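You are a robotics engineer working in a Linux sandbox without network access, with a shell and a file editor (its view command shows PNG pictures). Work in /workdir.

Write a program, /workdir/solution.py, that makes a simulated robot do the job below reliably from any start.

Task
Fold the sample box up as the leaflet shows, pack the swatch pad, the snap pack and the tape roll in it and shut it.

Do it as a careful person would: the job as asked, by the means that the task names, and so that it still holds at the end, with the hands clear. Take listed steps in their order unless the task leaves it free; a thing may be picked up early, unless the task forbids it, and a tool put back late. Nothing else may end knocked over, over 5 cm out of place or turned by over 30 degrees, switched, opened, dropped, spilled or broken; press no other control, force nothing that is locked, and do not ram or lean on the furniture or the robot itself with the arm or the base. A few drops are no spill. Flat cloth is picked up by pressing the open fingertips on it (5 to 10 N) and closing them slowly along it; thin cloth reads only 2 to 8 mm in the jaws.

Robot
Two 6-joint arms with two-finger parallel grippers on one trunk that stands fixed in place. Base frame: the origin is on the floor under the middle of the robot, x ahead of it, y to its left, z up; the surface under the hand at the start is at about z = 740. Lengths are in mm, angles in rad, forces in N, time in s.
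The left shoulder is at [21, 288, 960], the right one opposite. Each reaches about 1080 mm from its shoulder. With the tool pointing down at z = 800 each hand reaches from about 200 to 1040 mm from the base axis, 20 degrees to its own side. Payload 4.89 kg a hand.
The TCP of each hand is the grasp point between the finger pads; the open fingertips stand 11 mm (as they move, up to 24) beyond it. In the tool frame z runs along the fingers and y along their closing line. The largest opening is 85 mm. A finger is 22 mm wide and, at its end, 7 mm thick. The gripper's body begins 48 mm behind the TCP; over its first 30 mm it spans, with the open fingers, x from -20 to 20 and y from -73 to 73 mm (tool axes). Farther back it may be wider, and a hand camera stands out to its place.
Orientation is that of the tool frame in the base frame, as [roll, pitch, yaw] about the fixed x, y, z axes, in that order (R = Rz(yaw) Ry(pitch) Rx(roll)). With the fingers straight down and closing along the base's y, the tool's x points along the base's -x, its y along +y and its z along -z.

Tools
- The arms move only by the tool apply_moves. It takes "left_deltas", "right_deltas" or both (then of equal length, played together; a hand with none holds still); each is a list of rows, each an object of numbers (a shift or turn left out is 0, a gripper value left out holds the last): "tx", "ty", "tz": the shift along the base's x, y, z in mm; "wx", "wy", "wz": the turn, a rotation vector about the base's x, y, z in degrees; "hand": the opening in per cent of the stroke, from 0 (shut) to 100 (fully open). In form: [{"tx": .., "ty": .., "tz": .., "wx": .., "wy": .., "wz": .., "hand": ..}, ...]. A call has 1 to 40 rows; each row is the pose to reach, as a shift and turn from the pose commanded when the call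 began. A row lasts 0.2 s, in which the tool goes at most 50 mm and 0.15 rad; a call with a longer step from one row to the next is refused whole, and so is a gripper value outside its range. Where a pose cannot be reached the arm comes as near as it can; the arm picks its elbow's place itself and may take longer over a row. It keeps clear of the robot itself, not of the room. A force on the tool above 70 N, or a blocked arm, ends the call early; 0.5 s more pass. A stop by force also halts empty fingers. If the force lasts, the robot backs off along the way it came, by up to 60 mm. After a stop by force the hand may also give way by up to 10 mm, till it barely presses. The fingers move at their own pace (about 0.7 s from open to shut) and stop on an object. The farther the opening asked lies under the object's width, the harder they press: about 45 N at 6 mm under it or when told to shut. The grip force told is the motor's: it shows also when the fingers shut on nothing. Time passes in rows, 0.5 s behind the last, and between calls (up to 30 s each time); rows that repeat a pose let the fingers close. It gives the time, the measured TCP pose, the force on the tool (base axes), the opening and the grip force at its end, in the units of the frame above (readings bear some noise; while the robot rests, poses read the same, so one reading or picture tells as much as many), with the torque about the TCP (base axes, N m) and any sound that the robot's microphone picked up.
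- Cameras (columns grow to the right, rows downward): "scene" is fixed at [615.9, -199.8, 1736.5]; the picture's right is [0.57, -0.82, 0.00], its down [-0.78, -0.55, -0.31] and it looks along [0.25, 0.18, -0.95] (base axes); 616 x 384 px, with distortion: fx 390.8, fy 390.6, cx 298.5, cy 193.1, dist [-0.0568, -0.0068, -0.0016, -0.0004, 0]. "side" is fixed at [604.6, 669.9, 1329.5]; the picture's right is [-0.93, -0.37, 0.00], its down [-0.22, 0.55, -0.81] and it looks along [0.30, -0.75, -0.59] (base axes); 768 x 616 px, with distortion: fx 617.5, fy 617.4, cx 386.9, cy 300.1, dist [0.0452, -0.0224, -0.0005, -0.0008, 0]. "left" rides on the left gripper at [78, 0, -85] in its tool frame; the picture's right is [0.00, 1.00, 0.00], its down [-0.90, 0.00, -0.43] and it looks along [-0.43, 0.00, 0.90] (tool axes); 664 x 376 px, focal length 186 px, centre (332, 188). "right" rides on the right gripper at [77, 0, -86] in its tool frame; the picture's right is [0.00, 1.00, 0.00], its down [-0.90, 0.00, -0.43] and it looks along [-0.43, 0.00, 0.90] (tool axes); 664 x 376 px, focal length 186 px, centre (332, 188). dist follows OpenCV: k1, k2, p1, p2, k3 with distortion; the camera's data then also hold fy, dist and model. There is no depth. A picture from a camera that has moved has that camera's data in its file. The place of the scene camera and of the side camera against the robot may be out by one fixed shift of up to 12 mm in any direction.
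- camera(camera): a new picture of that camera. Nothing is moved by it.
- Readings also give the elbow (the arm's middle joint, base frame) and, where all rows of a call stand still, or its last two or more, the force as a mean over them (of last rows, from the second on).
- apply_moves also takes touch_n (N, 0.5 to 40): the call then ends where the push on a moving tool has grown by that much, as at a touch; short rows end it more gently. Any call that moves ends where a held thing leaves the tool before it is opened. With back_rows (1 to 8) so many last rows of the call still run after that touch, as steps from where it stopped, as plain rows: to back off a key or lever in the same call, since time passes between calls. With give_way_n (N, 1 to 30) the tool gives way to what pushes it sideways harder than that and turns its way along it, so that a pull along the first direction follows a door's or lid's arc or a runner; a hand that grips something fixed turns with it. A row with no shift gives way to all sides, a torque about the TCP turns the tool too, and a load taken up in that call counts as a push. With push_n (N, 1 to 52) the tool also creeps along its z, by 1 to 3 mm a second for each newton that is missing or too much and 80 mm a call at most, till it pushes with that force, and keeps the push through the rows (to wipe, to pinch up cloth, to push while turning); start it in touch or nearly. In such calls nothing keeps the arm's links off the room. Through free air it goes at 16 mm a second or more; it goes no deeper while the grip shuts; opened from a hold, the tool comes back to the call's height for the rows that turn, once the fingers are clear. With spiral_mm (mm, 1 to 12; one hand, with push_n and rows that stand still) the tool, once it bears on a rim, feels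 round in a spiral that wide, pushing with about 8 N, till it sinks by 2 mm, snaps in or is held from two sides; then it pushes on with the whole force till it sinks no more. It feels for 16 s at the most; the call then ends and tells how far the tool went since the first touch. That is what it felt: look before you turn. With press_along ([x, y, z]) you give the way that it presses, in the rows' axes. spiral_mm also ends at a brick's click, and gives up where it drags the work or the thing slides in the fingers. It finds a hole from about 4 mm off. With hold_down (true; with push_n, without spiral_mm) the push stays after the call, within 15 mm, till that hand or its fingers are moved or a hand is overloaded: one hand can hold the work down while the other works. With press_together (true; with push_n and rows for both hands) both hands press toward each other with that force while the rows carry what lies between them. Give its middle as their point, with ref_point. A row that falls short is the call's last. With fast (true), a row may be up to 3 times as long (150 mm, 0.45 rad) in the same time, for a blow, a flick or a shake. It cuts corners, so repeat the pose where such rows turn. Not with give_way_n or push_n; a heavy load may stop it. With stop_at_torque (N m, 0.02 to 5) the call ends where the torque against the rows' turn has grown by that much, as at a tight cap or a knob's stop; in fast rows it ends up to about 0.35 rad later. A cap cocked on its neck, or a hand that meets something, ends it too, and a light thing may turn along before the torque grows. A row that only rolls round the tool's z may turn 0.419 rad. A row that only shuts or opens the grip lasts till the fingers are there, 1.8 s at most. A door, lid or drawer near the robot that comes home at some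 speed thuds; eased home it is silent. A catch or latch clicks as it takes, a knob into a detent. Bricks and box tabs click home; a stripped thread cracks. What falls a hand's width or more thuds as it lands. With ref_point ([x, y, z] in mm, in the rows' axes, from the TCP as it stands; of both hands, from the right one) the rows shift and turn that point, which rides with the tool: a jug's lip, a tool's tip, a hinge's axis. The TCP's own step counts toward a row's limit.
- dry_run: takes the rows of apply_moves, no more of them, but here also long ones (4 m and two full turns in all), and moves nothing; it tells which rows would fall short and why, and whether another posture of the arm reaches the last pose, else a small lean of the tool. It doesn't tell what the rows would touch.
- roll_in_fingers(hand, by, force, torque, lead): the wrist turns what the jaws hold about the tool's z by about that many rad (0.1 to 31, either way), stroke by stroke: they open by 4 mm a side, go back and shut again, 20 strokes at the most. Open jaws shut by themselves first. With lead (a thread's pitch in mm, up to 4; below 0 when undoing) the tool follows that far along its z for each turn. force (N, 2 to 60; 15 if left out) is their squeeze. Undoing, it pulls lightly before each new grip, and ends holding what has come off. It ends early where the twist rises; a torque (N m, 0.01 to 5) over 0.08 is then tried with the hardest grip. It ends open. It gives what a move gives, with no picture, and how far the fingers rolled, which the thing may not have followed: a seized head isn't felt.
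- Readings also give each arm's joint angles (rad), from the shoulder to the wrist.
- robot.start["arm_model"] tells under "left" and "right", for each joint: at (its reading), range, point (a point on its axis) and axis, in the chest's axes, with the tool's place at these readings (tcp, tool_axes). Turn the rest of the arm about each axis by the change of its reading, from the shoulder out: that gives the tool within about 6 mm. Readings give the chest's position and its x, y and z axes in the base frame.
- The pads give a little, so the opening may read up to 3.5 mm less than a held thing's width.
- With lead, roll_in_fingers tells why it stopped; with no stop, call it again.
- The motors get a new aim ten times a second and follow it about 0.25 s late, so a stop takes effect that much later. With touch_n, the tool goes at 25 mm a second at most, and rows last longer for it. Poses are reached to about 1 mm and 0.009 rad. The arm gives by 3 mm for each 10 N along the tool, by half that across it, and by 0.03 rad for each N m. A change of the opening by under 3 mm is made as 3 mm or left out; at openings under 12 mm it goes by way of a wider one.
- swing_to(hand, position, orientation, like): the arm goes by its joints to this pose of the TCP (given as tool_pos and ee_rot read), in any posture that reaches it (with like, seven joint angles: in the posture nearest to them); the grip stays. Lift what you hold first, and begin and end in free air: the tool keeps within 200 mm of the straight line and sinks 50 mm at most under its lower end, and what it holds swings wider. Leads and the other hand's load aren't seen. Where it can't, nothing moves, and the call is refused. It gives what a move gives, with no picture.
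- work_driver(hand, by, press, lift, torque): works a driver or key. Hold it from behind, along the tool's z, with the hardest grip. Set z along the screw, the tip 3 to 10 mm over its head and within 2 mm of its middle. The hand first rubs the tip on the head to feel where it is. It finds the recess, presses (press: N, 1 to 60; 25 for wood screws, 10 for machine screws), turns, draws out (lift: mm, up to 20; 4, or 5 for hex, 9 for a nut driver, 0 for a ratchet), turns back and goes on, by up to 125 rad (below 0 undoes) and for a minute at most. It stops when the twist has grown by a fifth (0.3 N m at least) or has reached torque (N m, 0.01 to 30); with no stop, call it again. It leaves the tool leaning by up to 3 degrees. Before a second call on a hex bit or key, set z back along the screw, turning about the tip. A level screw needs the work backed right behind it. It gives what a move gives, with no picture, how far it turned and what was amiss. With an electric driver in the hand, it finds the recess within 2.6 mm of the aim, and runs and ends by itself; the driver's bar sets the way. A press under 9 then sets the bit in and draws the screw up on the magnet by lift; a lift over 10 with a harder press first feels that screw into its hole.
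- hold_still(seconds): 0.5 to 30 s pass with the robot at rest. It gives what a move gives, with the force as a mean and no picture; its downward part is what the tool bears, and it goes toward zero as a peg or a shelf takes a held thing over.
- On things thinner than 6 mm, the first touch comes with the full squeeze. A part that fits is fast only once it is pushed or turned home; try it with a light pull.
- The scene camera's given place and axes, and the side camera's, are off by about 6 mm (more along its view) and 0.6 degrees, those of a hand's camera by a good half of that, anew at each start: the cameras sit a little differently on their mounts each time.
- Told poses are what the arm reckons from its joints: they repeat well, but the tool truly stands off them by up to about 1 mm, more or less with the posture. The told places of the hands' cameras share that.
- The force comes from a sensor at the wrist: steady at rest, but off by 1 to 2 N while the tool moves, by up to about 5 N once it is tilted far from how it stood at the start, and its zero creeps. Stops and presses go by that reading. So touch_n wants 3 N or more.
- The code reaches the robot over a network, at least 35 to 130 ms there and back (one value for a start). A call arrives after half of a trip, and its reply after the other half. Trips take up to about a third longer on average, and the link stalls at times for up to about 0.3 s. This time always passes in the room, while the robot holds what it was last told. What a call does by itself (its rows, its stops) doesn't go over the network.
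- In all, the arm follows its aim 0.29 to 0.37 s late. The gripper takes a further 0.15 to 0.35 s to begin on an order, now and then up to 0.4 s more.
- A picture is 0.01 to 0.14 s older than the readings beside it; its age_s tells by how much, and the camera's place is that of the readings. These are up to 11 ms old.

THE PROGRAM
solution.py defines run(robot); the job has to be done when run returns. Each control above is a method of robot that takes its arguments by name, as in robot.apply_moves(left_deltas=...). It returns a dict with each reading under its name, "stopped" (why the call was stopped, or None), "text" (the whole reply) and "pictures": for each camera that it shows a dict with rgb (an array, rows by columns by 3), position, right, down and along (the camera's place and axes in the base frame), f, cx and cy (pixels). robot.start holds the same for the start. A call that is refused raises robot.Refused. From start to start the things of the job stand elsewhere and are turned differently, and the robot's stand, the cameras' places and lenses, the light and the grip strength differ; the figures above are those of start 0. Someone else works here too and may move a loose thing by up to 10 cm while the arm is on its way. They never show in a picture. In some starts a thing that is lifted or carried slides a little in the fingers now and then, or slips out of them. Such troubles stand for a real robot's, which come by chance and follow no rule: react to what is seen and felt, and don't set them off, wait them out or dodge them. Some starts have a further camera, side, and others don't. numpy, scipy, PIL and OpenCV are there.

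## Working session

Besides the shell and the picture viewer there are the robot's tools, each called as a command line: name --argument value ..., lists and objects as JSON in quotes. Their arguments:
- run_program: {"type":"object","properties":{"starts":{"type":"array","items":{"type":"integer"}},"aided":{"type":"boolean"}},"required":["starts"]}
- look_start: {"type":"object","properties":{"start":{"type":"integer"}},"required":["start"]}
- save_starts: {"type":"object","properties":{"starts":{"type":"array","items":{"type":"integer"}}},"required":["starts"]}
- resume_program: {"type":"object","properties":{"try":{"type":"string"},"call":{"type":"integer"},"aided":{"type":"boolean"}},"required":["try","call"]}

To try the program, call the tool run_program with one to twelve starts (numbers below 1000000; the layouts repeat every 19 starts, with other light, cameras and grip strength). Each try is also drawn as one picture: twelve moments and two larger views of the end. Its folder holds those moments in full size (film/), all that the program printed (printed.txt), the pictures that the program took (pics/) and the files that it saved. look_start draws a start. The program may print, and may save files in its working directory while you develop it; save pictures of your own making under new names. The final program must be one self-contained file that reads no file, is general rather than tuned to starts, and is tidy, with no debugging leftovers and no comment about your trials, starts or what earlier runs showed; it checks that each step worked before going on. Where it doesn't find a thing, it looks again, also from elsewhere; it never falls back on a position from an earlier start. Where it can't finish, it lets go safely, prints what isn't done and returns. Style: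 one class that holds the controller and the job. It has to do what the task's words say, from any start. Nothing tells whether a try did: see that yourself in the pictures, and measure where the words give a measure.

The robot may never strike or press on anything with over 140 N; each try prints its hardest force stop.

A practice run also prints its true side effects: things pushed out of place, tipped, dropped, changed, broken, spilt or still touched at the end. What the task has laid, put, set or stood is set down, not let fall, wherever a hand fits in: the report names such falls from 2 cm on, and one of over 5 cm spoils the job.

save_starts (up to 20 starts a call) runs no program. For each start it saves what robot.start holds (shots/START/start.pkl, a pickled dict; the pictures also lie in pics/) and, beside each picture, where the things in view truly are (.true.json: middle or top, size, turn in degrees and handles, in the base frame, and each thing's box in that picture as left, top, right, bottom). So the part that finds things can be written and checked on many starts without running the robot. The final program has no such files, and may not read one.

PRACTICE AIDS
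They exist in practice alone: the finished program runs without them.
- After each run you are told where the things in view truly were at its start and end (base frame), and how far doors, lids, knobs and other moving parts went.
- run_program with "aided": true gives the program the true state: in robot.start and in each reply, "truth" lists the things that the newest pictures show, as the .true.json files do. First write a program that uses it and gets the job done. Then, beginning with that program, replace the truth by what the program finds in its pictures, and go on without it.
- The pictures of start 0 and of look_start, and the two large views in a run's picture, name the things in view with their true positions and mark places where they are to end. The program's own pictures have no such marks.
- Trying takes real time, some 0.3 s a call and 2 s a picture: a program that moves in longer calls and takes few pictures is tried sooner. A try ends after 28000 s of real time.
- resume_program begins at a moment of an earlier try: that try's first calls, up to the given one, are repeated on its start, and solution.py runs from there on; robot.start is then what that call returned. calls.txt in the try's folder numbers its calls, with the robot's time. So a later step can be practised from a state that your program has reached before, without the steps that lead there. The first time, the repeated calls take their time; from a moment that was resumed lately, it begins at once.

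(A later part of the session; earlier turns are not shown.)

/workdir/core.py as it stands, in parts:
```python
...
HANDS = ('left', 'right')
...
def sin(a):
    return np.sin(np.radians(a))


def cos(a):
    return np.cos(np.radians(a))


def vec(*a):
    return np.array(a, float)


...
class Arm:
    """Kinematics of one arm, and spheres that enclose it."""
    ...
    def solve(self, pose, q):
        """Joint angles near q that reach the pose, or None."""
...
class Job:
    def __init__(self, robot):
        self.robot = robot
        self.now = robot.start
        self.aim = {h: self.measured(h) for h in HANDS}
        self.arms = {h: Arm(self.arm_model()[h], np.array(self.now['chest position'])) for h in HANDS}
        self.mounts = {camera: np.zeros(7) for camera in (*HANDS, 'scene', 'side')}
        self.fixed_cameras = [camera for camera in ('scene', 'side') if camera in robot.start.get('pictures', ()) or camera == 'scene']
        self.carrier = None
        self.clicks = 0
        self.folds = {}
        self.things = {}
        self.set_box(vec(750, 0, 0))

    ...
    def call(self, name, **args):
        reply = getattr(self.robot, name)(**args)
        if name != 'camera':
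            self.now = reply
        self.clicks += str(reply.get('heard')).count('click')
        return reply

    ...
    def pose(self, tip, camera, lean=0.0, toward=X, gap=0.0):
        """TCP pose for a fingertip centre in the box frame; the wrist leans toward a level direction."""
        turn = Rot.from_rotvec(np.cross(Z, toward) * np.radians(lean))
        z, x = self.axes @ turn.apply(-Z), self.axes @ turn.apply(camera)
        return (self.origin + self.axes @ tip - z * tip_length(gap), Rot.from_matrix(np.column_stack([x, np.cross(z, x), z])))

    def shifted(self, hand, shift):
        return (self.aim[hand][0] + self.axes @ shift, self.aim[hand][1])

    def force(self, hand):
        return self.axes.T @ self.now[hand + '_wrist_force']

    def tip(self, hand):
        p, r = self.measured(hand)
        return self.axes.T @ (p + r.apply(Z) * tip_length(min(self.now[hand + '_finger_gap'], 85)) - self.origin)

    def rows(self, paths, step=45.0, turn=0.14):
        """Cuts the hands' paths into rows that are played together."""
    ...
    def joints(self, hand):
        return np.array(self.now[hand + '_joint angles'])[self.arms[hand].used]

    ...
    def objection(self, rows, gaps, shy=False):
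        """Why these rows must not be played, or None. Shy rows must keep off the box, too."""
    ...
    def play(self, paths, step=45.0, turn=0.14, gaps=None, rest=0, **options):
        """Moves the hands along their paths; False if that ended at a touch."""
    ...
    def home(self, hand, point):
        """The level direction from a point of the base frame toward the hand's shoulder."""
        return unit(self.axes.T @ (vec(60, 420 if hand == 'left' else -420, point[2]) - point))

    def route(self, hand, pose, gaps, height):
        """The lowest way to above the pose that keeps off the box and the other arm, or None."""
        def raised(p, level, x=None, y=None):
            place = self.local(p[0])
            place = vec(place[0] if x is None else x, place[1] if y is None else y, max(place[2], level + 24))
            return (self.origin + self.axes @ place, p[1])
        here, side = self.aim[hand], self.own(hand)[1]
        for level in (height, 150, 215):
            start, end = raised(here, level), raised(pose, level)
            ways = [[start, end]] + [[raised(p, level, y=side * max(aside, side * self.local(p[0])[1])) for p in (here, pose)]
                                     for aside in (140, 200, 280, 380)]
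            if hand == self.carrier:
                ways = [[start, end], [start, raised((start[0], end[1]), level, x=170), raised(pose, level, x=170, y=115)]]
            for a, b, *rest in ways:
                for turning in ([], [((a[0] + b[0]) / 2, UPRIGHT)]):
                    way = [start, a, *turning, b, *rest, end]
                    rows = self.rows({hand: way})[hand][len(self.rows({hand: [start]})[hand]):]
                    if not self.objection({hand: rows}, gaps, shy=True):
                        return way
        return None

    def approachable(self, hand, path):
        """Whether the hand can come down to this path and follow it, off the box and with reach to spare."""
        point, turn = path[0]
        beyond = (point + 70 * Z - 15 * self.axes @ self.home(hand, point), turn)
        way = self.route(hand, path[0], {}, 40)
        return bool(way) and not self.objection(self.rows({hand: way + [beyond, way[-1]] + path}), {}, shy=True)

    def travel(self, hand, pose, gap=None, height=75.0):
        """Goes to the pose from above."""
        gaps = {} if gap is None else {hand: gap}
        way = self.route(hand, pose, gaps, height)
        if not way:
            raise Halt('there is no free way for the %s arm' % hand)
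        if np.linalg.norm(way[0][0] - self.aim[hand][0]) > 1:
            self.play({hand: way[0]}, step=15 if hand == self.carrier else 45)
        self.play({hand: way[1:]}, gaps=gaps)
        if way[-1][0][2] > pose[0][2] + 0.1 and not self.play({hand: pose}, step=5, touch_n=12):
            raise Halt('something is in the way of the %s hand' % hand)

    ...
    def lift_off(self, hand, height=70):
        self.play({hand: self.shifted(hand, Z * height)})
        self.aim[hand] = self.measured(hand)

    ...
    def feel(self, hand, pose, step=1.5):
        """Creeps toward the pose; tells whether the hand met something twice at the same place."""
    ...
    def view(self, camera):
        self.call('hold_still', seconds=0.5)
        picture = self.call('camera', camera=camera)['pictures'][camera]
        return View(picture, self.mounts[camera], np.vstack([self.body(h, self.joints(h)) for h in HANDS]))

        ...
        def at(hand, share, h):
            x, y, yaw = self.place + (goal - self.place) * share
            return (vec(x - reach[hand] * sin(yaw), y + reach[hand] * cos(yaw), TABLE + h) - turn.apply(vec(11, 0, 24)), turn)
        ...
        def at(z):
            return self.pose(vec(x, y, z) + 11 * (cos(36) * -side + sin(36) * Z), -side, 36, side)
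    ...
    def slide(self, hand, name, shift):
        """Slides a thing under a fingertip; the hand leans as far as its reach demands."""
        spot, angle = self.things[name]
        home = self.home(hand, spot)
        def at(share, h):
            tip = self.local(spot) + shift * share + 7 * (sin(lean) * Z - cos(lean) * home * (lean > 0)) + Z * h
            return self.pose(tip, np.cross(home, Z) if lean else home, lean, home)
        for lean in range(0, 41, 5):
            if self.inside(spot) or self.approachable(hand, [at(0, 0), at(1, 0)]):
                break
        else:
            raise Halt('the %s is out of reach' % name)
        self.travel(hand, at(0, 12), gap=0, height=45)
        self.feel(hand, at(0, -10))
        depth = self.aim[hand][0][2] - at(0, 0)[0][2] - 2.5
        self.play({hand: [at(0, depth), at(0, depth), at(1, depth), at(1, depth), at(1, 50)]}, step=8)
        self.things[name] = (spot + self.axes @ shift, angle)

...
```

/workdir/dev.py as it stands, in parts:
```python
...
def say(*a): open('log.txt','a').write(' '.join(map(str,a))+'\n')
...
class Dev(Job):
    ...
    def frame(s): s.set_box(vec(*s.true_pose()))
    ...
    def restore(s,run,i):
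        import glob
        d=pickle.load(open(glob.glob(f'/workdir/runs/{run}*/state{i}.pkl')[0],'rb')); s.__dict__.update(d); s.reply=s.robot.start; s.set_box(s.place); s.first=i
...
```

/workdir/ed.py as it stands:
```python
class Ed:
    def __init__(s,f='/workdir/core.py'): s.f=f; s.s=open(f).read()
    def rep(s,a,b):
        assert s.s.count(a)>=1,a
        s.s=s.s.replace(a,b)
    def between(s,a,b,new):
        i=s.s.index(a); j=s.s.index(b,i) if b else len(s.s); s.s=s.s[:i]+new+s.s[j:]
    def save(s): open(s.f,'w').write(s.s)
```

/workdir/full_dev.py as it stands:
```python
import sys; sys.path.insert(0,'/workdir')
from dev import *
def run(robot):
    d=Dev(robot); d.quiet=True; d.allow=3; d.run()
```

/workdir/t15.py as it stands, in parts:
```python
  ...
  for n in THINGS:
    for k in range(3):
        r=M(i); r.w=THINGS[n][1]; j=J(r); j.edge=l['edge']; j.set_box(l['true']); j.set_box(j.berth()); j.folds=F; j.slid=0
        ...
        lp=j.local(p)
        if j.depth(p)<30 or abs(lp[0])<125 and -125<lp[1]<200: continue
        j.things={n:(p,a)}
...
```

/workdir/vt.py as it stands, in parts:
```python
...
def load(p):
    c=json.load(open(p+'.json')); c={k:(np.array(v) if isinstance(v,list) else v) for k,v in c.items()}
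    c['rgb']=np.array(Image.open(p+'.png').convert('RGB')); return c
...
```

```bash
cd /workdir && python3 - <<'E'
from ed import Ed
e=Ed()
e.between("        point, turn = path[0]","\n    def travel(",'''        way = self.route(hand, path[0], {}, 40)
        if not way:
            return False
        point, turn = way[-1]
        beyond = (point - 10 * self.axes @ self.home(hand, point), turn)
        return not self.objection(self.rows({hand: way + [beyond] + path}), {}, shy=True)
''')
e.rep('''    def route(self, hand''','''    def within_reach(self, hand, pose):
        """A pose near the hand, drawn toward the shoulder if the arm does not stretch so far."""
        if self.arms[hand].solve(pose, self.joints(hand)) is None:
            return (pose[0] + 60 * self.axes @ self.home(hand, pose[0]), pose[1])
        return pose

    def route(self, hand''')
e.rep("start, end = raised(here, level), raised(pose, level)","start, end = self.within_reach(hand, raised(here, level)), raised(pose, level)")
e.rep("for p in (here, pose)]","for p in (start, end)]")
e.rep("        self.play({hand: self.shifted(hand, Z * height)})\n","        self.play({hand: self.within_reach(hand, self.shifted(hand, Z * height))})\n")
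e.rep("        for lean in range(0, 41, 5):\n","        for shift, lean in [(shift * share, lean) for share in (1, 0.5) for lean in range(0, 41, 4)]:\n")
e.rep("self.travel(hand, at(0, 12), gap=0, height=45)","self.travel(hand, at(0, 12), gap=0, height=40)")
e.save()
E
sed -i 's/for k in range(3)/for k in range(4)/; s/if j.depth(p)<30 or/if p[0]<800 and k!=1 or j.depth(p)<30 or/' t15.py; time python3 t15.py
```

```text
0 swatch pad 1 [1130.2  157.4] [432.4 234.8] 1 the swatch pad is out of reach ['take', 'slide', 'slide']
0 swatch pad 3 [1129.8  156.3] [432.  233.7] 1 the swatch pad is out of reach ['take', 'slide', 'slide']
7 swatch pad 1 [1081.3  119.4] [431.3 231.9] 1 the swatch pad is out of reach ['take', 'slide', 'slide']
7 swatch pad 2 [1034.7   -8. ] slid 3
real	8m11.630s
user	8m8.980s
sys	0m0.206s
```

```bash
cd /workdir && cp full_dev.py solution.py
```

```text
(no output)
```

run_program --starts '[2,7,10,11,12]' --aided true

```text
start 2: the program ran to its end; ended at 1091 s after 460 calls; force stops 0; side effects: none; picture: runs/057_start2/film.png
truly, at the start (base frame, mm): sample box middle [736.0, -119.0, 741.0], turned 5.0 degrees; swatch pad middle [898.0, 325.0, 749.0], turned -35.0 degrees; sample box inside top [736.0, -117.0, 743.0], turned 5.0 degrees; snap pack middle [958.0, -214.0, 749.0], turned 11.0 degrees; tape roll middle [991.0, -292.0, 750.0], turned 12.0 degrees; sample box left lid wing middle [618.0, 85.0, 741.0], turned to 0.0 degrees (shut 90.0, open 0.0); sample box lid flap middle [712.0, 187.0, 741.0], turned to 0.0 degrees (shut 90.0, open 0.0); sample box left front ear middle [633.0, -235.0, 741.0], turned to -0.0 degrees (shut 90.0, open 0.0); sample box lid middle [719.0, 90.0, 741.0], turned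 to 0.0 degrees (shut 90.0, open 0.0); sample box left back ear middle [616.0, -21.0, 741.0], turned to 0.0 degrees (shut 90.0, open 0.0); sample box inner wall middle [749.0, -283.0, 741.0], turned to -0.0 degrees (shut 90.0, open 0.0); sample box wall top middle [747.0, -254.0, 741.0], turned to -0.0 degrees (shut 90.0, open 0.0); sample box front wall middle [744.0, -226.0, 741.0], turned to -0.0 degrees (shut 90.0, open 0.0); sample box back wall middle [727.0, -12.0, 741.0], turned to -0.0 degrees (shut 90.0, open 0.0); sample box left side middle [624.0, -128.0, 741.0], turned to 0.0 degrees (shut 90.0, open 0.0); sample box right lid wing middle [821.0, 101.0, 741.0], turned to 0.0 degrees (shut 90.0, open 0.0)
truly, at the end (base frame, mm): sample box middle [688.0, -79.0, 741.0], turned 5.0 degrees; swatch pad middle [653.0, -94.0, 752.0], turned -82.0 degrees; sample box inside top [688.0, -78.0, 743.0], turned 5.0 degrees; snap pack middle [722.0, -102.0, 752.0], turned 95.0 degrees; tape roll middle [716.0, -43.0, 753.0], turned 93.0 degrees; sample box wall top middle [695.0, -157.0, 793.0], turned to 90.2 degrees (shut 90.0, open 0.0); sample box front wall middle [695.0, -161.0, 767.0], turned to 89.4 degrees (shut 90.0, open 0.0); sample box right front ear middle [752.0, -152.0, 767.0], turned to 89.6 degrees (shut 90.0, open 0.0); sample box inner wall middle [695.0, -154.0, 767.0], turned to 89.0 degrees (shut 90.0, open 0.0); sample box lid flap middle [694.0, -149.0, 770.0], turned to 86.6 degrees (shut 90.0, open 0.0); sample box left front ear middle [638.0, -163.0, 767.0], turned to 89.6 degrees (shut 90.0, open 0.0); sample box lid middle [687.0, -72.0, 792.0], turned to 93.1 degrees (shut 90.0, open 0.0); sample box right lid wing middle [769.0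, -67.0, 772.0], turned to 90.5 degrees (shut 90.0, open 0.0); sample box right side middle [774.0, -71.0, 767.0], turned to 89.4 degrees (shut 90.0, open 0.0); sample box left lid wing middle [606.0, -83.0, 772.0], turned to 89.7 degrees (shut 90.0, open 0.0); sample box left side middle [601.0, -87.0, 767.0], turned to 89.4 degrees (shut 90.0, open 0.0)
truly, parts that move: sample box left lid wing turns from 90 (shut) to 0 (open) degrees: 0 at the start, 0 to 151.9 on the way, 89.7 at the end; sample box lid flap turns from 90 (shut) to 0 (open) degrees: 0 at the start, 0 to 105.1 on the way, 86.6 at the end; sample box left front ear turns from 90 (shut) to 0 (open) degrees: -0 at the start, -8.7 to 141.8 on the way, 89.6 at the end; sample box lid turns from 90 (shut) to 0 (open) degrees: 0 at the start, -0.6 to 93.1 on the way, 93.1 at the end; sample box left back ear turns from 90 (shut) to 0 (open) degrees: 0 at the start, -8.6 to 161.4 on the way, 89.5 at the end; sample box inner wall turns from 90 (shut) to 0 (open) degrees: -0 at the start, -0 to 107.9 on the way, 89 at the end; sample box wall top turns from 90 (shut) to 0 (open) degrees: -0 at the start, -0 to 107 on the way, 90.2 at the end; sample box front wall turns from 90 (shut) to 0 (open) degrees: -0 at the start, -0 to 90.9 on the way, 89.4 at the end
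The box is folded, packed and shut.

start 7: the program ran to its end; ended at 1199 s after 491 calls; force stops 0; side effects: none; picture: runs/057_start7/film.png
truly, at the start (base frame, mm): sample box middle [724.0, -302.0, 741.0], turned -10.0 degrees; swatch pad middle [989.0, 81.0, 749.0], turned 164.0 degrees; sample box inside top [724.0, -300.0, 743.0], turned -10.0 degrees; snap pack middle [579.0, -532.0, 749.0], turned 160.0 degrees; tape roll middle [749.0, -585.0, 750.0], turned -145.0 degrees; sample box left lid wing middle [659.0, -75.0, 741.0], turned to 0.0 degrees (shut 90.0, open 0.0); sample box left front ear middle [596.0, -389.0, 741.0], turned to -0.0 degrees (shut 90.0, open 0.0); sample box left back ear middle [631.0, -178.0, 741.0], turned to 0.0 degrees (shut 90.0, open 0.0); sample box lid flap middle [775.0, 1.0, 741.0], turned to 0.0 degrees (shut 90.0, open 0.0); sample box lid middle [759.0, -95.0, 741.0], turned to 0.0 degrees (shut 90.0, open 0.0); sample box left side middle [613.0, -283.0, 741.0], turned to 0.0 degrees (shut 90.0, open 0.0); sample box inner wall middle [696.0, -464.0, 741.0], turned to -0.0 degrees (shut 90.0, open 0.0); sample box wall top middle [701.0, -436.0, 741.0], turned to -0.0 degrees (shut 90.0, open 0.0); sample box back wall middle [742.0, -196.0, 741.0], turned to -0.0 degrees (shut 90.0, open 0.0); sample box front wall middle [706.0, -408.0, 741.0], turned to -0.0 degrees (shut 90.0, open 0.0); sample box right lid wing middle [860.0, -109.0, 741.0], turned to 0.0 degrees (shut 90.0, open 0.0)
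truly, at the end (base frame, mm): sample box middle [635.0, -82.0, 741.0], turned -4.0 degrees; swatch pad middle [598.0, -91.0, 752.0], turned 89.0 degrees; sample box inside top [635.0, -80.0, 743.0], turned -4.0 degrees; snap pack middle [665.0, -111.0, 752.0], turned 85.0 degrees; tape roll middle [669.0, -50.0, 753.0], turned -48.0 degrees; sample box wall top middle [629.0, -160.0, 793.0], turned to 90.1 degrees (shut 90.0, open 0.0); sample box front wall middle [629.0, -164.0, 767.0], turned to 89.4 degrees (shut 90.0, open 0.0); sample box right front ear middle [687.0, -165.0, 767.0], turned to 89.6 degrees (shut 90.0, open 0.0); sample box inner wall middle [629.0, -156.0, 767.0], turned to 89.1 degrees (shut 90.0, open 0.0); sample box lid flap middle [630.0, -152.0, 770.0], turned to 86.9 degrees (shut 90.0, open 0.0); sample box left front ear middle [572.0, -156.0, 767.0], turned to 89.6 degrees (shut 90.0, open 0.0); sample box lid middle [636.0, -75.0, 792.0], turned to 92.8 degrees (shut 90.0, open 0.0); sample box right lid wing middle [717.0, -84.0, 772.0], turned to 90.7 degrees (shut 90.0, open 0.0); sample box right side middle [722.0, -89.0, 767.0], turned to 89.3 degrees (shut 90.0, open 0.0); sample box left lid wing middle [554.0, -72.0, 772.0], turned to 89.6 degrees (shut 90.0, open 0.0); sample box left side middle [549.0, -75.0, 767.0], turned to 89.3 degrees (shut 90.0, open 0.0)
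truly, parts that move: sample box left lid wing turns from 90 (shut) to 0 (open) degrees: 0 at the start, 0 to 151.9 on the way, 89.6 at the end; sample box left front ear turns from 90 (shut) to 0 (open) degrees: -0 at the start, -7.7 to 145 on the way, 89.6 at the end; sample box left back ear turns from 90 (shut) to 0 (open) degrees: 0 at the start, -7.7 to 160 on the way, 89.8 at the end; sample box lid flap turns from 90 (shut) to 0 (open) degrees: 0 at the start, 0 to 105.5 on the way, 86.9 at the end; sample box lid turns from 90 (shut) to 0 (open) degrees: 0 at the start, -0.6 to 92.8 on the way, 92.8 at the end; sample box left side turns from 90 (shut) to 0 (open) degrees: 0 at the start, 0 to 138.3 on the way, 89.3 at the end; sample box inner wall turns from 90 (shut) to 0 (open) degrees: -0 at the start, -0 to 108.3 on the way, 89.1 at the end; sample box wall top turns from 90 (shut) to 0 (open) degrees: -0 at the start, -0 to 108.9 on the way, 90.1 at the end
Could not pack the tape roll: it slipped out of the hand.
The box is folded, packed and shut.

start 10: the program ran to its end; ended at 1066 s after 460 calls; force stops 0; side effects: none; picture: runs/057_start10/film.png
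truly, at the start (base frame, mm): sample box middle [738.0, -76.0, 741.0], turned 15.0 degrees; swatch pad middle [922.0, 408.0, 749.0], turned -11.0 degrees; sample box inside top [738.0, -75.0, 743.0], turned 15.0 degrees; snap pack middle [670.0, -388.0, 749.0], turned -81.0 degrees; tape roll middle [818.0, -406.0, 750.0], turned -149.0 degrees; sample box left lid wing middle [585.0, 103.0, 741.0], turned to 0.0 degrees (shut 90.0, open 0.0); sample box lid middle [684.0, 126.0, 741.0], turned to 0.0 degrees (shut 90.0, open 0.0); sample box lid flap middle [659.0, 220.0, 741.0], turned to 0.0 degrees (shut 90.0, open 0.0); sample box left back ear middle [602.0, -2.0, 741.0], turned to 0.0 degrees (shut 90.0, open 0.0); sample box back wall middle [711.0, 28.0, 741.0], turned to -0.0 degrees (shut 90.0, open 0.0); sample box right lid wing middle [782.0, 155.0, 741.0], turned to 0.0 degrees (shut 90.0, open 0.0); sample box left front ear middle [657.0, -209.0, 741.0], turned to -0.0 degrees (shut 90.0, open 0.0); sample box right back ear middle [819.0, 56.0, 741.0], turned to 0.0 degrees (shut 90.0, open 0.0); sample box inner wall middle [780.0, -235.0, 741.0], turned to -0.0 degrees (shut 90.0, open 0.0); sample box left side middle [630.0, -105.0, 741.0], turned to 0.0 degrees (shut 90.0, open 0.0); sample box wall top middle [773.0, -208.0, 741.0], turned to -0.0 degrees (shut 90.0, open 0.0)
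truly, at the end (base frame, mm): sample box middle [656.0, -76.0, 741.0], turned -4.0 degrees; swatch pad middle [622.0, -87.0, 752.0], turned -95.0 degrees; sample box inside top [656.0, -74.0, 743.0], turned -4.0 degrees; snap pack middle [685.0, -105.0, 752.0], turned -94.0 degrees; tape roll middle [689.0, -42.0, 753.0], turned -63.0 degrees; sample box wall top middle [650.0, -154.0, 793.0], turned to 90.2 degrees (shut 90.0, open 0.0); sample box front wall middle [650.0, -158.0, 767.0], turned to 89.4 degrees (shut 90.0, open 0.0); sample box right front ear middle [707.0, -158.0, 767.0], turned to 89.6 degrees (shut 90.0, open 0.0); sample box lid flap middle [651.0, -146.0, 773.0], turned to 87.5 degrees (shut 90.0, open 0.0); sample box inner wall middle [650.0, -151.0, 767.0], turned to 89.0 degrees (shut 90.0, open 0.0); sample box left front ear middle [593.0, -150.0, 767.0], turned to 89.6 degrees (shut 90.0, open 0.0); sample box lid middle [656.0, -69.0, 793.0], turned to 92.1 degrees (shut 90.0, open 0.0); sample box right lid wing middle [738.0, -78.0, 773.0], turned to 90.0 degrees (shut 90.0, open 0.0); sample box right side middle [742.0, -82.0, 767.0], turned to 89.5 degrees (shut 90.0, open 0.0); sample box left lid wing middle [574.0, -66.0, 773.0], turned to 89.6 degrees (shut 90.0, open 0.0); sample box left side middle [569.0, -70.0, 767.0], turned to 89.3 degrees (shut 90.0, open 0.0)
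truly, parts that move: sample box left lid wing turns from 90 (shut) to 0 (open) degrees: 0 at the start, 0 to 151.9 on the way, 89.6 at the end; sample box lid turns from 90 (shut) to 0 (open) degrees: 0 at the start, -1 to 92.1 on the way, 92.1 at the end; sample box lid flap turns from 90 (shut) to 0 (open) degrees: 0 at the start, 0 to 106.2 on the way, 87.5 at the end; sample box left back ear turns from 90 (shut) to 0 (open) degrees: 0 at the start, -7.2 to 161.8 on the way, 89.4 at the end; sample box back wall turns from 90 (shut) to 0 (open) degrees: -0 at the start, -0.1 to 90.7 on the way, 87.5 at the end; sample box right lid wing turns from 90 (shut) to 0 (open) degrees: 0 at the start, 0 to 151.7 on the way, 90 at the end; sample box left front ear turns from 90 (shut) to 0 (open) degrees: -0 at the start, -7.3 to 143 on the way, 89.6 at the end; sample box right back ear turns from 90 (shut) to 0 (open) degrees: 0 at the start, -7.4 to 158.5 on the way, 89.4 at the end
The box is folded, packed and shut.

start 11: the program ran to its end; ended at 1127 s after 470 calls; force stops 0; side effects: none; picture: runs/057_start11/film.png
truly, at the start (base frame, mm): sample box middle [738.0, -85.0, 741.0], turned 29.0 degrees; swatch pad middle [812.0, 284.0, 749.0], turned 72.0 degrees; sample box inside top [737.0, -84.0, 743.0], turned 29.0 degrees; snap pack middle [859.0, -314.0, 749.0], turned 109.0 degrees; tape roll middle [1003.0, -226.0, 750.0], turned -132.0 degrees; sample box lid flap middle [589.0, 183.0, 741.0], turned to 0.0 degrees (shut 90.0, open 0.0); sample box right lid wing middle [724.0, 150.0, 741.0], turned to 0.0 degrees (shut 90.0, open 0.0); sample box lid middle [636.0, 98.0, 741.0], turned to -0.0 degrees (shut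 90.0, open 0.0); sample box left lid wing middle [546.0, 51.0, 741.0], turned to 0.0 degrees (shut 90.0, open 0.0); sample box back wall middle [686.0, 8.0, 741.0], turned to -0.0 degrees (shut 90.0, open 0.0); sample box right back ear middle [784.0, 62.0, 741.0], turned to 0.0 degrees (shut 90.0, open 0.0); sample box left back ear middle [588.0, -46.0, 741.0], turned to 0.0 degrees (shut 90.0, open 0.0); sample box right side middle [836.0, -31.0, 741.0], turned to -0.0 degrees (shut 90.0, open 0.0); sample box left front ear middle [692.0, -234.0, 741.0], turned to -0.0 degrees (shut 90.0, open 0.0); sample box left side middle [639.0, -140.0, 741.0], turned to 0.0 degrees (shut 90.0, open 0.0); leaflet middle [1019.0, 133.0, 873.0], turned -79.0 degrees
truly, at the end (base frame, mm): sample box middle [672.0, -77.0, 741.0], turned 5.0 degrees; swatch pad middle [640.0, -92.0, 752.0], turned 94.0 degrees; sample box inside top [672.0, -75.0, 743.0], turned 5.0 degrees; snap pack middle [705.0, -100.0, 752.0], turned 95.0 degrees; tape roll middle [700.0, -36.0, 753.0], turned 138.0 degrees; sample box wall top middle [679.0, -155.0, 793.0], turned to 90.1 degrees (shut 90.0, open 0.0); sample box front wall middle [679.0, -158.0, 767.0], turned to 89.4 degrees (shut 90.0, open 0.0); sample box right front ear middle [736.0, -150.0, 767.0], turned to 89.6 degrees (shut 90.0, open 0.0); sample box inner wall middle [678.0, -151.0, 767.0], turned to 89.1 degrees (shut 90.0, open 0.0); sample box lid flap middle [678.0, -147.0, 771.0], turned to 87.0 degrees (shut 90.0, open 0.0); sample box left front ear middle [621.0, -160.0, 767.0], turned to 89.6 degrees (shut 90.0, open 0.0); sample box lid middle [671.0, -70.0, 792.0], turned to 92.7 degrees (shut 90.0, open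 0.0); sample box right lid wing middle [753.0, -66.0, 772.0], turned to 92.4 degrees (shut 90.0, open 0.0); sample box right side middle [759.0, -70.0, 767.0], turned to 89.3 degrees (shut 90.0, open 0.0); sample box left lid wing middle [590.0, -80.0, 772.0], turned to 89.6 degrees (shut 90.0, open 0.0); sample box left side middle [586.0, -84.0, 767.0], turned to 89.3 degrees (shut 90.0, open 0.0)
truly, parts that move: sample box lid flap turns from 90 (shut) to 0 (open) degrees: 0 at the start, 0 to 108.2 on the way, 87 at the end; sample box right lid wing turns from 90 (shut) to 0 (open) degrees: 0 at the start, 0 to 156.1 on the way, 92.4 at the end; sample box lid turns from 90 (shut) to 0 (open) degrees: -0 at the start, -1.3 to 92.7 on the way, 92.7 at the end; sample box left lid wing turns from 90 (shut) to 0 (open) degrees: 0 at the start, 0 to 153.8 on the way, 89.6 at the end; sample box back wall turns from 90 (shut) to 0 (open) degrees: -0 at the start, -0.6 to 90.7 on the way, 87.5 at the end; sample box right back ear turns from 90 (shut) to 0 (open) degrees: 0 at the start, -8.4 to 159 on the way, 89.5 at the end; sample box left back ear turns from 90 (shut) to 0 (open) degrees: 0 at the start, -5.3 to 160.5 on the way, 89.5 at the end; sample box right side turns from 90 (shut) to 0 (open) degrees: -0 at the start, -0 to 138.6 on the way, 89.3 at the end
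The box is folded, packed and shut.

start 12: the program ran to its end; ended at 1197 s after 504 calls; force stops 0; side effects: none; picture: runs/057_start12/film.png
truly, at the start (base frame, mm): sample box middle [716.0, 27.0, 741.0], turned -152.0 degrees; swatch pad middle [936.0, 82.0, 749.0], turned -85.0 degrees; sample box inside top [716.0, 25.0, 743.0], turned -152.0 degrees; snap pack middle [594.0, -458.0, 749.0], turned -66.0 degrees; tape roll middle [792.0, -394.0, 750.0], turned -17.0 degrees; sample box right front ear middle [566.0, 70.0, 741.0], turned to -0.0 degrees (shut 90.0, open 0.0); sample box wall top middle [652.0, 147.0, 741.0], turned to -0.0 degrees (shut 90.0, open 0.0); sample box inner wall middle [639.0, 173.0, 741.0], turned to 0.0 degrees (shut 90.0, open 0.0); sample box front wall middle [666.0, 122.0, 741.0], turned to -0.0 degrees (shut 90.0, open 0.0); sample box right side middle [616.0, -25.0, 741.0], turned to 0.0 degrees (shut 90.0, open 0.0); sample box left front ear middle [765.0, 174.0, 741.0], turned to -0.0 degrees (shut 90.0, open 0.0); sample box left side middle [815.0, 79.0, 741.0], turned to 0.0 degrees (shut 90.0, open 0.0); sample box right lid wing middle [724.0, -209.0, 741.0], turned to 0.0 degrees (shut 90.0, open 0.0); sample box right back ear middle [666.0, -120.0, 741.0], turned to 0.0 degrees (shut 90.0, open 0.0); sample box back wall middle [765.0, -68.0, 741.0], turned to -0.0 degrees (shut 90.0, open 0.0); sample box left back ear middle [864.0, -16.0, 741.0], turned to 0.0 degrees (shut 90.0, open 0.0)
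truly, at the end (base frame, mm): sample box middle [673.0, 76.0, 741.0], turned 178.0 degrees; swatch pad middle [638.0, 87.0, 752.0], turned -96.0 degrees; sample box inside top [673.0, 74.0, 743.0], turned 178.0 degrees; tape roll middle [703.0, 37.0, 753.0], turned 71.0 degrees; sample box wall top middle [676.0, 154.0, 793.0], turned to 89.9 degrees (shut 90.0, open 0.0); sample box front wall middle [676.0, 157.0, 767.0], turned to 89.4 degrees (shut 90.0, open 0.0); sample box left front ear middle [733.0, 152.0, 767.0], turned to 89.6 degrees (shut 90.0, open 0.0); sample box inner wall middle [676.0, 150.0, 767.0], turned to 89.3 degrees (shut 90.0, open 0.0); sample box lid flap middle [676.0, 146.0, 771.0], turned to 86.9 degrees (shut 90.0, open 0.0); sample box right front ear middle [618.0, 156.0, 767.0], turned to 89.6 degrees (shut 90.0, open 0.0); sample box lid middle [673.0, 69.0, 792.0], turned to 92.8 degrees (shut 90.0, open 0.0); sample box left lid wing middle [755.0, 69.0, 772.0], turned to 91.3 degrees (shut 90.0, open 0.0); sample box left side middle [760.0, 73.0, 767.0], turned to 89.3 degrees (shut 90.0, open 0.0); sample box right lid wing middle [591.0, 74.0, 772.0], turned to 89.3 degrees (shut 90.0, open 0.0); sample box right side middle [586.0, 79.0, 767.0], turned to 89.3 degrees (shut 90.0, open 0.0); sample box left back ear middle [729.0, -5.0, 767.0], turned to 89.5 degrees (shut 90.0, open 0.0)
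truly, parts that move: sample box right front ear turns from 90 (shut) to 0 (open) degrees: -0 at the start, -8.1 to 143.3 on the way, 89.6 at the end; sample box wall top turns from 90 (shut) to 0 (open) degrees: -0 at the start, -0 to 108.2 on the way, 89.9 at the end; sample box inner wall turns from 90 (shut) to 0 (open) degrees: 0 at the start, 0 to 107.4 on the way, 89.3 at the end; sample box front wall turns from 90 (shut) to 0 (open) degrees: -0 at the start, -0 to 90.8 on the way, 89.4 at the end; sample box right side turns from 90 (shut) to 0 (open) degrees: 0 at the start, 0 to 138.5 on the way, 89.3 at the end; sample box left front ear turns from 90 (shut) to 0 (open) degrees: -0 at the start, -6.3 to 142.2 on the way, 89.6 at the end; sample box left side turns from 90 (shut) to 0 (open) degrees: 0 at the start, 0 to 137.6 on the way, 89.3 at the end; sample box right lid wing turns from 90 (shut) to 0 (open) degrees: 0 at the start, 0 to 152.1 on the way, 89.3 at the end
The box is folded, packed and shut.
```

```bash
cd /workdir && ./L 5 | grep -v ^ANG
```

```text
=== 057_start10
ddd#0@0  #1@90 Ls82~84 #2@116 Rs82~83 #3@143 Lfe85,Rfe84~86~86 #4@178 IW3,WT56~61 #5@195 FW34~34 #6@208 ~90 #7@232 Lbe97,Rbe94~96~96 #8@259 Rw90~91 #9@285 Lw90~93 #10@312 Flap56~58 #11@339 Flap53,BW36~36 [[-0.2 -0.7 0.3] 0.77]#12@361  [[-1.1 -0.1 -0.1] 0.80]#13@384  [[-1.4 0.3 -0.1] 0.74]#14@405  #15@426 Flap88,Lbe89,Lid92,BW88,Rbe89~89 end 460 1066.1
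=== 057_start11
dd#0@0  #1@70 Ls82~84 (peels 2) #2@96 Rs82~83 #3@131 Lfe85,Rfe84~86~86 #4@166 WT56~61 #5@183 FW34~34 #6@196 ~90 #7@220 Lbe96,Rbe94~96~96 #8@247 Rw93~94 #9@273 Lw92~94 #10@300 Flap57~60 #11@327 Flap53~36 [[-0.4 -0.5 0.2] 0.78]#12@349 BW34 [[-0.9 -1.  0. ] 0.78]#13@384  (slide tape roll 413) [[-0.4 -0.3 0. ] 0.82]#14@405  #15@435 Flap87,Lbe90,Lid93,BW88,Rbe90~89 end 470 1126.8
=== 057_start12
dd#0@0  #1@70 Rs82~83 (peels 6) #2@96 Ls82~83 #3@163 Rfe85,Lfe84~86~86 #4@198 IW3,WT56~60 #5@215 FW34~33 #6@228 ~90 #7@252 Rbe96,Lbe95~96~96 (peels 2) #8@279 Lw92~93 #9@313 Rw91~93 #10@340 Flap56~60 #11@367 Flap52~36 (slide swatch pad 398) [[-0.1 -0.2 -0.1] 0.65]#12@389 BW35 [[-0. -0.4 0.3] 0.90]#13@420  [[-0.1 0.6 0.2] 0.75]#14@444  #15@469 Rbe90,Flap87,Lid93,BW88,Lbe90~89 end 504 1196.7
=== 057_start2
dd#0@0  #1@70 Ls82~84 #2@96 Rs82~83 #3@123 Lfe84,Rfe83~86~86 #4@158 IW3,WT56~62 #5@175 FW35~34 #6@188 ~90 #7@212 Lbe96,Rbe95~96~96 #8@239 Rw91~92 #9@265 Lw90~93 #10@292 Flap56~58 #11@319 BW36~38 [[-0.6 0.5 -0.1] 0.78]#12@341  (slide snap pack 373) [[-0.4 -0.5 -0.2] 0.70]#13@365  (slide tape roll 403) [[-0.2 -4.6 -0.4] 0.79]#14@395  #15@425 Flap87,Lbe90,Lid93,BW88,Rbe90~89 end 460 1090.5
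=== 057_start7
dd#0@0  #1@70 Ls82~84 (peels 3) #2@96 Rs82~83 #3@139 Lfe86,Rfe85~86~86 #4@174 IW3,WT57~63 #5@191 FW35~34 #6@204 ~90 #7@228 Lbe96,Rbe94~96~96 #8@255 Rw91~92 #9@281 Lw90~92 #10@308 Flap56~58 #11@335 BW36~37 (slide swatch pad 366) (slide swatch pad 375) [[ 0.2 1. -0.1] 0.69]#12@357  [[-0.7 -0.4 -0.1] 0.78]#13@399  !! step 14 from 420 at 428 Halt('it slipped out of the hand') [('pack', 982), ('carry', 99), ('carry', 959), ('travel_to_any', 461), ('travel', 456), ('play', 398)]
433 fit v46 err [ 7.5 25.5 -0.1] share 0.86 of 343 [ 0.1 -0.7 -6.4 -0.  -0.1  0.   0.3]
436 fit v47 err [ 1.3  9.7 -0.3] share 0.33 of 154 [90 91 89 89 89 90 90 96 96 92 92 58 37]
[[-1. -3. -0.4] 0.73]#14@436  #15@457 Lbe90,BW88,Flap87,Lid93,Rbe90~90 end 491 1198.7
```

```bash
cd /workdir; cp core.py core_v3.py; ./FL 107 157 057_start12 | grep -v "hold\|came" | sed 's/ STOP touch/ T/; s/ clear=[0-9]*//' | awk 'NR%8==5||NR%8==6' | paste - - ; cat > solution.py <<'E'
import sys; sys.path.insert(0,'/workdir')
from dev import *
def run(robot):
    s=Dev(robot); s.arms={h:Arm(pickle.load(open('/workdir/shots/12/start.pkl','rb'))['arm_model'][h],np.array(s.now['chest position'])) for h in HANDS}
    s.quiet=True; s.fine=1; s.restore('057_start12',2); s.frame()
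    hand=s.front; crease=vec(86.5,-8,0); out=X; length=50
    for sink,pre,lean,up in [(2,5,0,0),(2,5,0,2),(2,5,0,4),(2,5,0,6),(2,5,0,8),(2,5,0,10),(2,5,0,12),(2,5,0,12),(2,5,0,12),(2,3.5,0,12),(2,3.5,0,12)]:
        def at(r,h): return s.pose(crease+out*(r+11)+Z*h,-X,lean,X)
        s.play({hand: at(length + 8, 6)}, step=10)
        s.play({hand: at(length + 8, -4)}, step=1.5, touch_n=4)
        floor = s.tip(hand)[2]
        s.feel(hand, at(length - 8, floor + 1.0))
        edge = np.clip((s.tip(hand) - crease) @ out - 11.5, length - 2, length + 3)
        t=f'{sink} {pre} {lean} {up} floor {floor:.1f} edge {edge:.1f}'
        def rep(): return f' | z{s.tip(hand)[2]:.1f} F{s.force(hand)[[0,2]]} a{s.ang["Ls"]:.1f}'
        r=edge-pre
        s.play({hand:[at(edge,floor-sink)]*2+[at(edge-pre,floor-sink)]*4+[at(r*cos(a),floor+r*sin(a)) for a in range(0,up+1,2)]},step=8); t+=rep()
        for a in range(up+2,13,2):
            s.play({hand:[at(r*cos(a),floor+r*sin(a))]},step=8); t+=f' {s.ang["Ls"]:.1f}'
        s.call('hold_still',seconds=3); t+=rep()
        s.play({hand:[at(length+8,10)]},step=8); say(t)
E
```

```text
111 L[148 -8 0]F[2 -1 1] T	112 L[136 -9 26]F[-1 0 1]
119 L[148 -8 0]F[3 0 1] T	120 L[135 -9 26]F[0 0 0]
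127 L[148 -8 1]F[2 1 1] T	128 L[135 -8 26]F[0 1 0]
135 L[148 -8 0]F[3 0 1] T	136 L[135 -8 26]F[1 -1 1]
143 L[148 -8 1]F[2 -1 2] box(-1,0,0.8) T	144 L[135 -9 26]F[0 0 0]
151 L[147 -8 0]F[4 0 1] box(-1,0,0.9) T	152 L[139 -9 28]F[12 1 3] box(-1,-0,1.0) Ls=34
```

resume_program --try "057_start12" --call 107 --aided true

```text
start 12: the program ran to its end; ended at 399 s after 98 calls; force stops 0; side effects: trim box is still touched; picture: runs/058_start12/film.png
truly, at the start (base frame, mm): sample box middle [716.0, 27.0, 741.0], turned -152.0 degrees; swatch pad middle [936.0, 82.0, 749.0], turned -85.0 degrees; sample box inside top [716.0, 25.0, 743.0], turned -152.0 degrees; snap pack middle [594.0, -458.0, 749.0], turned -66.0 degrees; tape roll middle [792.0, -394.0, 750.0], turned -17.0 degrees; sample box right front ear middle [566.0, 70.0, 741.0], turned to -0.0 degrees (shut 90.0, open 0.0); sample box wall top middle [652.0, 147.0, 741.0], turned to -0.0 degrees (shut 90.0, open 0.0); sample box inner wall middle [639.0, 173.0, 741.0], turned to 0.0 degrees (shut 90.0, open 0.0); sample box front wall middle [666.0, 122.0, 741.0], turned to -0.0 degrees (shut 90.0, open 0.0); sample box right side middle [616.0, -25.0, 741.0], turned to 0.0 degrees (shut 90.0, open 0.0); sample box left front ear middle [765.0, 174.0, 741.0], turned to -0.0 degrees (shut 90.0, open 0.0); sample box left side middle [815.0, 79.0, 741.0], turned to 0.0 degrees (shut 90.0, open 0.0); sample box right lid wing middle [724.0, -209.0, 741.0], turned to 0.0 degrees (shut 90.0, open 0.0); sample box right back ear middle [666.0, -120.0, 741.0], turned to 0.0 degrees (shut 90.0, open 0.0); sample box back wall middle [765.0, -68.0, 741.0], turned to -0.0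 degrees (shut 90.0, open 0.0); sample box left back ear middle [864.0, -16.0, 741.0], turned to 0.0 degrees (shut 90.0, open 0.0)
truly, at the end (base frame, mm): sample box middle [676.0, 78.0, 741.0], turned 175.0 degrees; swatch pad middle [936.0, 82.0, 749.0], turned -85.0 degrees; sample box inside top [676.0, 77.0, 743.0], turned 175.0 degrees; snap pack middle [594.0, -458.0, 749.0], turned -66.0 degrees; tape roll middle [792.0, -394.0, 750.0], turned -17.0 degrees; sample box right side middle [586.0, 86.0, 767.0], turned to 82.2 degrees (shut 90.0, open 0.0); sample box left side middle [788.0, 69.0, 741.0], turned to -0.0 degrees (shut 90.0, open 0.0); sample box right back ear middle [577.0, -20.0, 767.0], turned to -0.6 degrees (shut 90.0, open 0.0); sample box back wall middle [667.0, -29.0, 741.0], turned to 0.0 degrees (shut 90.0, open 0.0); sample box left front ear middle [796.0, 176.0, 742.0], turned to 0.0 degrees (shut 90.0, open 0.0); sample box right front ear middle [595.0, 193.0, 767.0], turned to -0.6 degrees (shut 90.0, open 0.0); sample box front wall middle [685.0, 185.0, 742.0], turned to 0.0 degrees (shut 90.0, open 0.0); sample box left back ear middle [778.0, -37.0, 742.0], turned to 0.0 degrees (shut 90.0, open 0.0); sample box wall top middle [687.0, 214.0, 742.0], turned to -0.0 degrees (shut 90.0, open 0.0); sample box inner wall middle [689.0, 242.0, 742.0], turned to -0.0 degrees (shut 90.0, open 0.0); sample box lid middle [658.0, -130.0, 742.0], turned to -0.0 degrees (shut 90.0, open 0.0)
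truly, parts that move: sample box right front ear turns from 90 (shut) to 0 (open) degrees: -0 at the start, -8.1 to -0 on the way, -0.6 at the end; sample box wall top turns from 90 (shut) to 0 (open) degrees: -0 at the start, -0 to -0 on the way, -0 at the end; sample box inner wall turns from 90 (shut) to 0 (open) degrees: 0 at the start, 0 to 0 on the way, -0 at the end; sample box front wall turns from 90 (shut) to 0 (open) degrees: -0 at the start, -0 to -0 on the way, 0 at the end; sample box right side turns from 90 (shut) to 0 (open) degrees: 0 at the start, 0 to 138.5 on the way, 82.2 at the end; sample box left front ear turns from 90 (shut) to 0 (open) degrees: -0 at the start, -0 to -0 on the way, 0 at the end; sample box left side turns from 90 (shut) to 0 (open) degrees: 0 at the start, 0 to 12.1 on the way, -0 at the end; sample box right lid wing turns from 90 (shut) to 0 (open) degrees: 0 at the start, 0 to 0.1 on the way, 0.1 at the end
```

```bash
cd /workdir && ./L
```

```text
=== 058_start12
2 5 0 0 floor -0.4 edge 50.6 | z0.7 F[16.4 -0.4] a1.3 3.6 5.0 6.5 8.7 10.2 12.1 | z10.3 F[13.4  1.3] a12.1
2 5 0 2 floor -0.4 edge 49.7 | z2.8 F[16.4 -0.1] a3.4 5.1 6.6 9.2 10.5 11.7 | z10.0 F[15.3 -0.5] a11.7
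2 5 0 4 floor -0.4 edge 49.1 | z3.6 F[16.6  0. ] a4.4 6.3 7.7 9.8 11.0 | z9.4 F[15.2  0. ] a11.0
2 5 0 6 floor -0.4 edge 49.0 | z5.4 F[15.5 -0.3] a6.4 7.7 10.0 10.9 | z9.2 F[14.5  0.1] a10.9
2 5 0 8 floor -0.4 edge 48.9 | z6.6 F[15.1 -0.2] a7.9 9.0 10.8 | z9.1 F[14.8  0.1] a10.8
2 5 0 10 floor -0.3 edge 48.7 | z8.0 F[15.5  0.4] a9.4 11.6 | z10.2 F[15.9  1.1] a11.6
2 5 0 12 floor -0.1 edge 48.6 | z10.1 F[15.1  0.5] a12.0 | z9.9 F[15.   0.4] a11.7
2 5 0 12 floor -0.4 edge 48.5 | z9.1 F[15.9 -0.8] a10.7 | z9.2 F[15.3 -0.7] a10.8
2 5 0 12 floor -0.2 edge 48.7 | z9.4 F[16.1 -0.3] a11.1 | z9.5 F[15.2 -0.2] a11.2
2 3.5 0 12 floor -0.5 edge 48.6 | z8.8 F[12.1 -0.7] a10.1 | z8.8 F[11.9 -0.7] a10.2
2 3.5 0 12 floor -0.4 edge 48.6 | z8.8 F[12.9 -1. ] a10.4 | z8.8 F[12.3 -1. ] a10.4
```

```bash
cd /workdir && python3 - <<'E'
s=open('solution.py').read()
i=s.index('    for sink')
s=s[:i]+'''    for sink,pre in [(2,5),(2,5),(2,3.5),(-1,5),(-1,5),(2,5)]:
        def at(r,h): return s.pose(crease+out*(r+11)+Z*h,-X)
        s.play({hand: at(length + 8, 6)}, step=10)
        s.play({hand: at(length + 8, -4)}, step=1.5, touch_n=4)
        floor = s.tip(hand)[2]
        s.feel(hand, at(length - 8, floor + 1.0))
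        edge = np.clip((s.tip(hand) - crease) @ out - 11.5, length - 2, length + 3)
        t=f'{sink} {pre} floor {floor:.1f} edge {edge:.1f} set {s.ang["Ls"]:.1f}'
        def rep(): return f' | {s.tip(hand)[0]:.1f},{s.tip(hand)[2]:.1f} F{s.force(hand)[0]:.0f},{s.force(hand)[2]:.1f} a{s.ang["Ls"]:.1f}'
        r=edge-pre
        s.play({hand:[at(edge+2,floor-sink)]*2+[at(edge-pre,floor-sink)]*4},step=8); t+=rep()
        s.play({hand:[at(r*cos(a),floor-min(sink,0)+r*sin(a)) for a in range(0,11,2)]},step=8); t+=rep()
        for a in range(12,18):
            s.play({hand:[at(r*cos(a),floor-min(sink,0)+r*sin(a))]},step=8); t+=rep()
            if s.ang['Ls']<5 or s.ang['Ls']>15: break
        s.play({hand:[at(length+8,10)]},step=8); say(t)
'''
open('solution.py','w').write(s)
E
```

```text
(no output)
```

resume_program --try "057_start12" --call 107 --aided true

```text
start 12: the program ran to its end; ended at 312 s after 65 calls; force stops 0; side effects: trim box is still touched; picture: runs/059_start12/film.png
truly, at the start (base frame, mm): sample box middle [716.0, 27.0, 741.0], turned -152.0 degrees; swatch pad middle [936.0, 82.0, 749.0], turned -85.0 degrees; sample box inside top [716.0, 25.0, 743.0], turned -152.0 degrees; snap pack middle [594.0, -458.0, 749.0], turned -66.0 degrees; tape roll middle [792.0, -394.0, 750.0], turned -17.0 degrees; sample box right front ear middle [566.0, 70.0, 741.0], turned to -0.0 degrees (shut 90.0, open 0.0); sample box wall top middle [652.0, 147.0, 741.0], turned to -0.0 degrees (shut 90.0, open 0.0); sample box inner wall middle [639.0, 173.0, 741.0], turned to 0.0 degrees (shut 90.0, open 0.0); sample box front wall middle [666.0, 122.0, 741.0], turned to -0.0 degrees (shut 90.0, open 0.0); sample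 box right side middle [616.0, -25.0, 741.0], turned to 0.0 degrees (shut 90.0, open 0.0); sample box left front ear middle [765.0, 174.0, 741.0], turned to -0.0 degrees (shut 90.0, open 0.0); sample box left side middle [815.0, 79.0, 741.0], turned to 0.0 degrees (shut 90.0, open 0.0); sample box right lid wing middle [724.0, -209.0, 741.0], turned to 0.0 degrees (shut 90.0, open 0.0); sample box right back ear middle [666.0, -120.0, 741.0], turned to 0.0 degrees (shut 90.0, open 0.0); sample box back wall middle [765.0, -68.0, 741.0], turned to -0.0 degrees (shut 90.0, open 0.0); sample box left back ear middle [864.0, -16.0, 741.0], turned to 0.0 degrees (shut 90.0, open 0.0)
truly, at the end (base frame, mm): sample box middle [676.0, 78.0, 741.0], turned 175.0 degrees; swatch pad middle [936.0, 82.0, 749.0], turned -85.0 degrees; sample box inside top [676.0, 76.0, 743.0], turned 175.0 degrees; snap pack middle [594.0, -458.0, 749.0], turned -66.0 degrees; tape roll middle [792.0, -394.0, 750.0], turned -17.0 degrees; sample box right side middle [586.0, 86.0, 767.0], turned to 82.2 degrees (shut 90.0, open 0.0); sample box left side middle [788.0, 68.0, 743.0], turned to 3.0 degrees (shut 90.0, open 0.0); sample box back wall middle [667.0, -29.0, 741.0], turned to 0.0 degrees (shut 90.0, open 0.0); sample box left front ear middle [797.0, 175.0, 743.0], turned to 0.0 degrees (shut 90.0, open 0.0); sample box right front ear middle [595.0, 193.0, 767.0], turned to -0.6 degrees (shut 90.0, open 0.0); sample box front wall middle [685.0, 185.0, 742.0], turned to 0.0 degrees (shut 90.0, open 0.0); sample box left back ear middle [778.0, -38.0, 743.0], turned to 0.0 degrees (shut 90.0, open 0.0); sample box wall top middle [688.0, 214.0, 742.0], turned to -0.0 degrees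 (shut 90.0, open 0.0); sample box inner wall middle [690.0, 242.0, 742.0], turned to -0.0 degrees (shut 90.0, open 0.0); sample box lid middle [658.0, -131.0, 742.0], turned to -0.0 degrees (shut 90.0, open 0.0); sample box right lid wing middle [556.0, -125.0, 742.0], turned to 0.1 degrees (shut 90.0, open 0.0)
truly, parts that move: sample box right front ear turns from 90 (shut) to 0 (open) degrees: -0 at the start, -0.6 to -0 on the way, -0.6 at the end; sample box wall top turns from 90 (shut) to 0 (open) degrees: -0 at the start, -0 to -0 on the way, -0 at the end; sample box inner wall turns from 90 (shut) to 0 (open) degrees: 0 at the start, 0 to 0 on the way, -0 at the end; sample box front wall turns from 90 (shut) to 0 (open) degrees: -0 at the start, -0 to -0 on the way, 0 at the end; sample box right side turns from 90 (shut) to 0 (open) degrees: 0 at the start, 0 to 82.3 on the way, 82.2 at the end; sample box left front ear turns from 90 (shut) to 0 (open) degrees: -0 at the start, -0 to -0 on the way, 0 at the end; sample box left side turns from 90 (shut) to 0 (open) degrees: 0 at the start, 0 to 16.1 on the way, 3 at the end; sample box right lid wing turns from 90 (shut) to 0 (open) degrees: 0 at the start, 0 to 0.1 on the way, 0.1 at the end
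```

```bash
cd /workdir && ./L
```

```text
=== 059_start12
2 5 floor -0.4 edge 50.6 set 0.2 | 148.2,-0.4 F16,1.3 a0.0 | 146.9,8.6 F15,0.3 a9.9 | 146.7,9.5 F17,0.2 a11.2 | 146.4,10.4 F16,0.2 a12.4 | 146.2,10.9 F14,-0.9 a12.9 | 145.9,12.0 F16,0.7 a13.9 | 145.8,12.2 F13,0.3 a14.2 | 145.2,14.2 F14,0.9 a15.4
2 5 floor -0.5 edge 49.5 set 0.1 | 147.4,-0.3 F17,1.3 a0.0 | 146.4,8.3 F16,0.8 a9.4 | 146.1,9.1 F16,0.4 a10.8 | 146.0,10.3 F16,-0.4 a12.0 | 145.9,11.5 F16,-0.2 a13.2 | 145.8,11.5 F16,-0.1 a13.3 | 145.4,12.6 F15,0.3 a14.5 | 144.9,13.4 F15,0.2 a15.8
2 3.5 floor -0.4 edge 49.5 set 1.7 | 147.2,-0.2 F13,2.0 a1.4 | 146.5,8.0 F12,-0.5 a10.8 | 146.2,9.0 F11,-0.6 a12.2 | 145.9,10.5 F13,-0.2 a13.6 | 145.8,10.5 F12,0.0 a13.7 | 145.4,11.9 F12,-0.5 a15.2
-1 5 floor -0.4 edge 49.4 set 2.0 | 147.0,2.6 F17,-0.1 a5.3 | 146.2,8.8 F14,-0.4 a12.1 | 145.7,10.6 F14,0.2 a14.3 | 145.7,10.6 F14,0.0 a14.4 | 145.3,12.2 F15,-0.8 a15.9
-1 5 floor -0.4 edge 49.1 set 2.3 | 147.1,3.3 F15,1.5 a5.6 | 146.0,9.5 F14,0.1 a12.7 | 145.4,11.1 F15,0.8 a14.4 | 145.0,12.5 F14,0.5 a16.1
2 5 floor -0.3 edge 49.1 set 2.6 | 147.0,-0.3 F18,1.6 a2.1 | 145.7,8.8 F16,0.3 a12.5 | 145.4,10.0 F16,-0.2 a13.9 | 145.2,11.1 F15,-0.1 a15.1
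```

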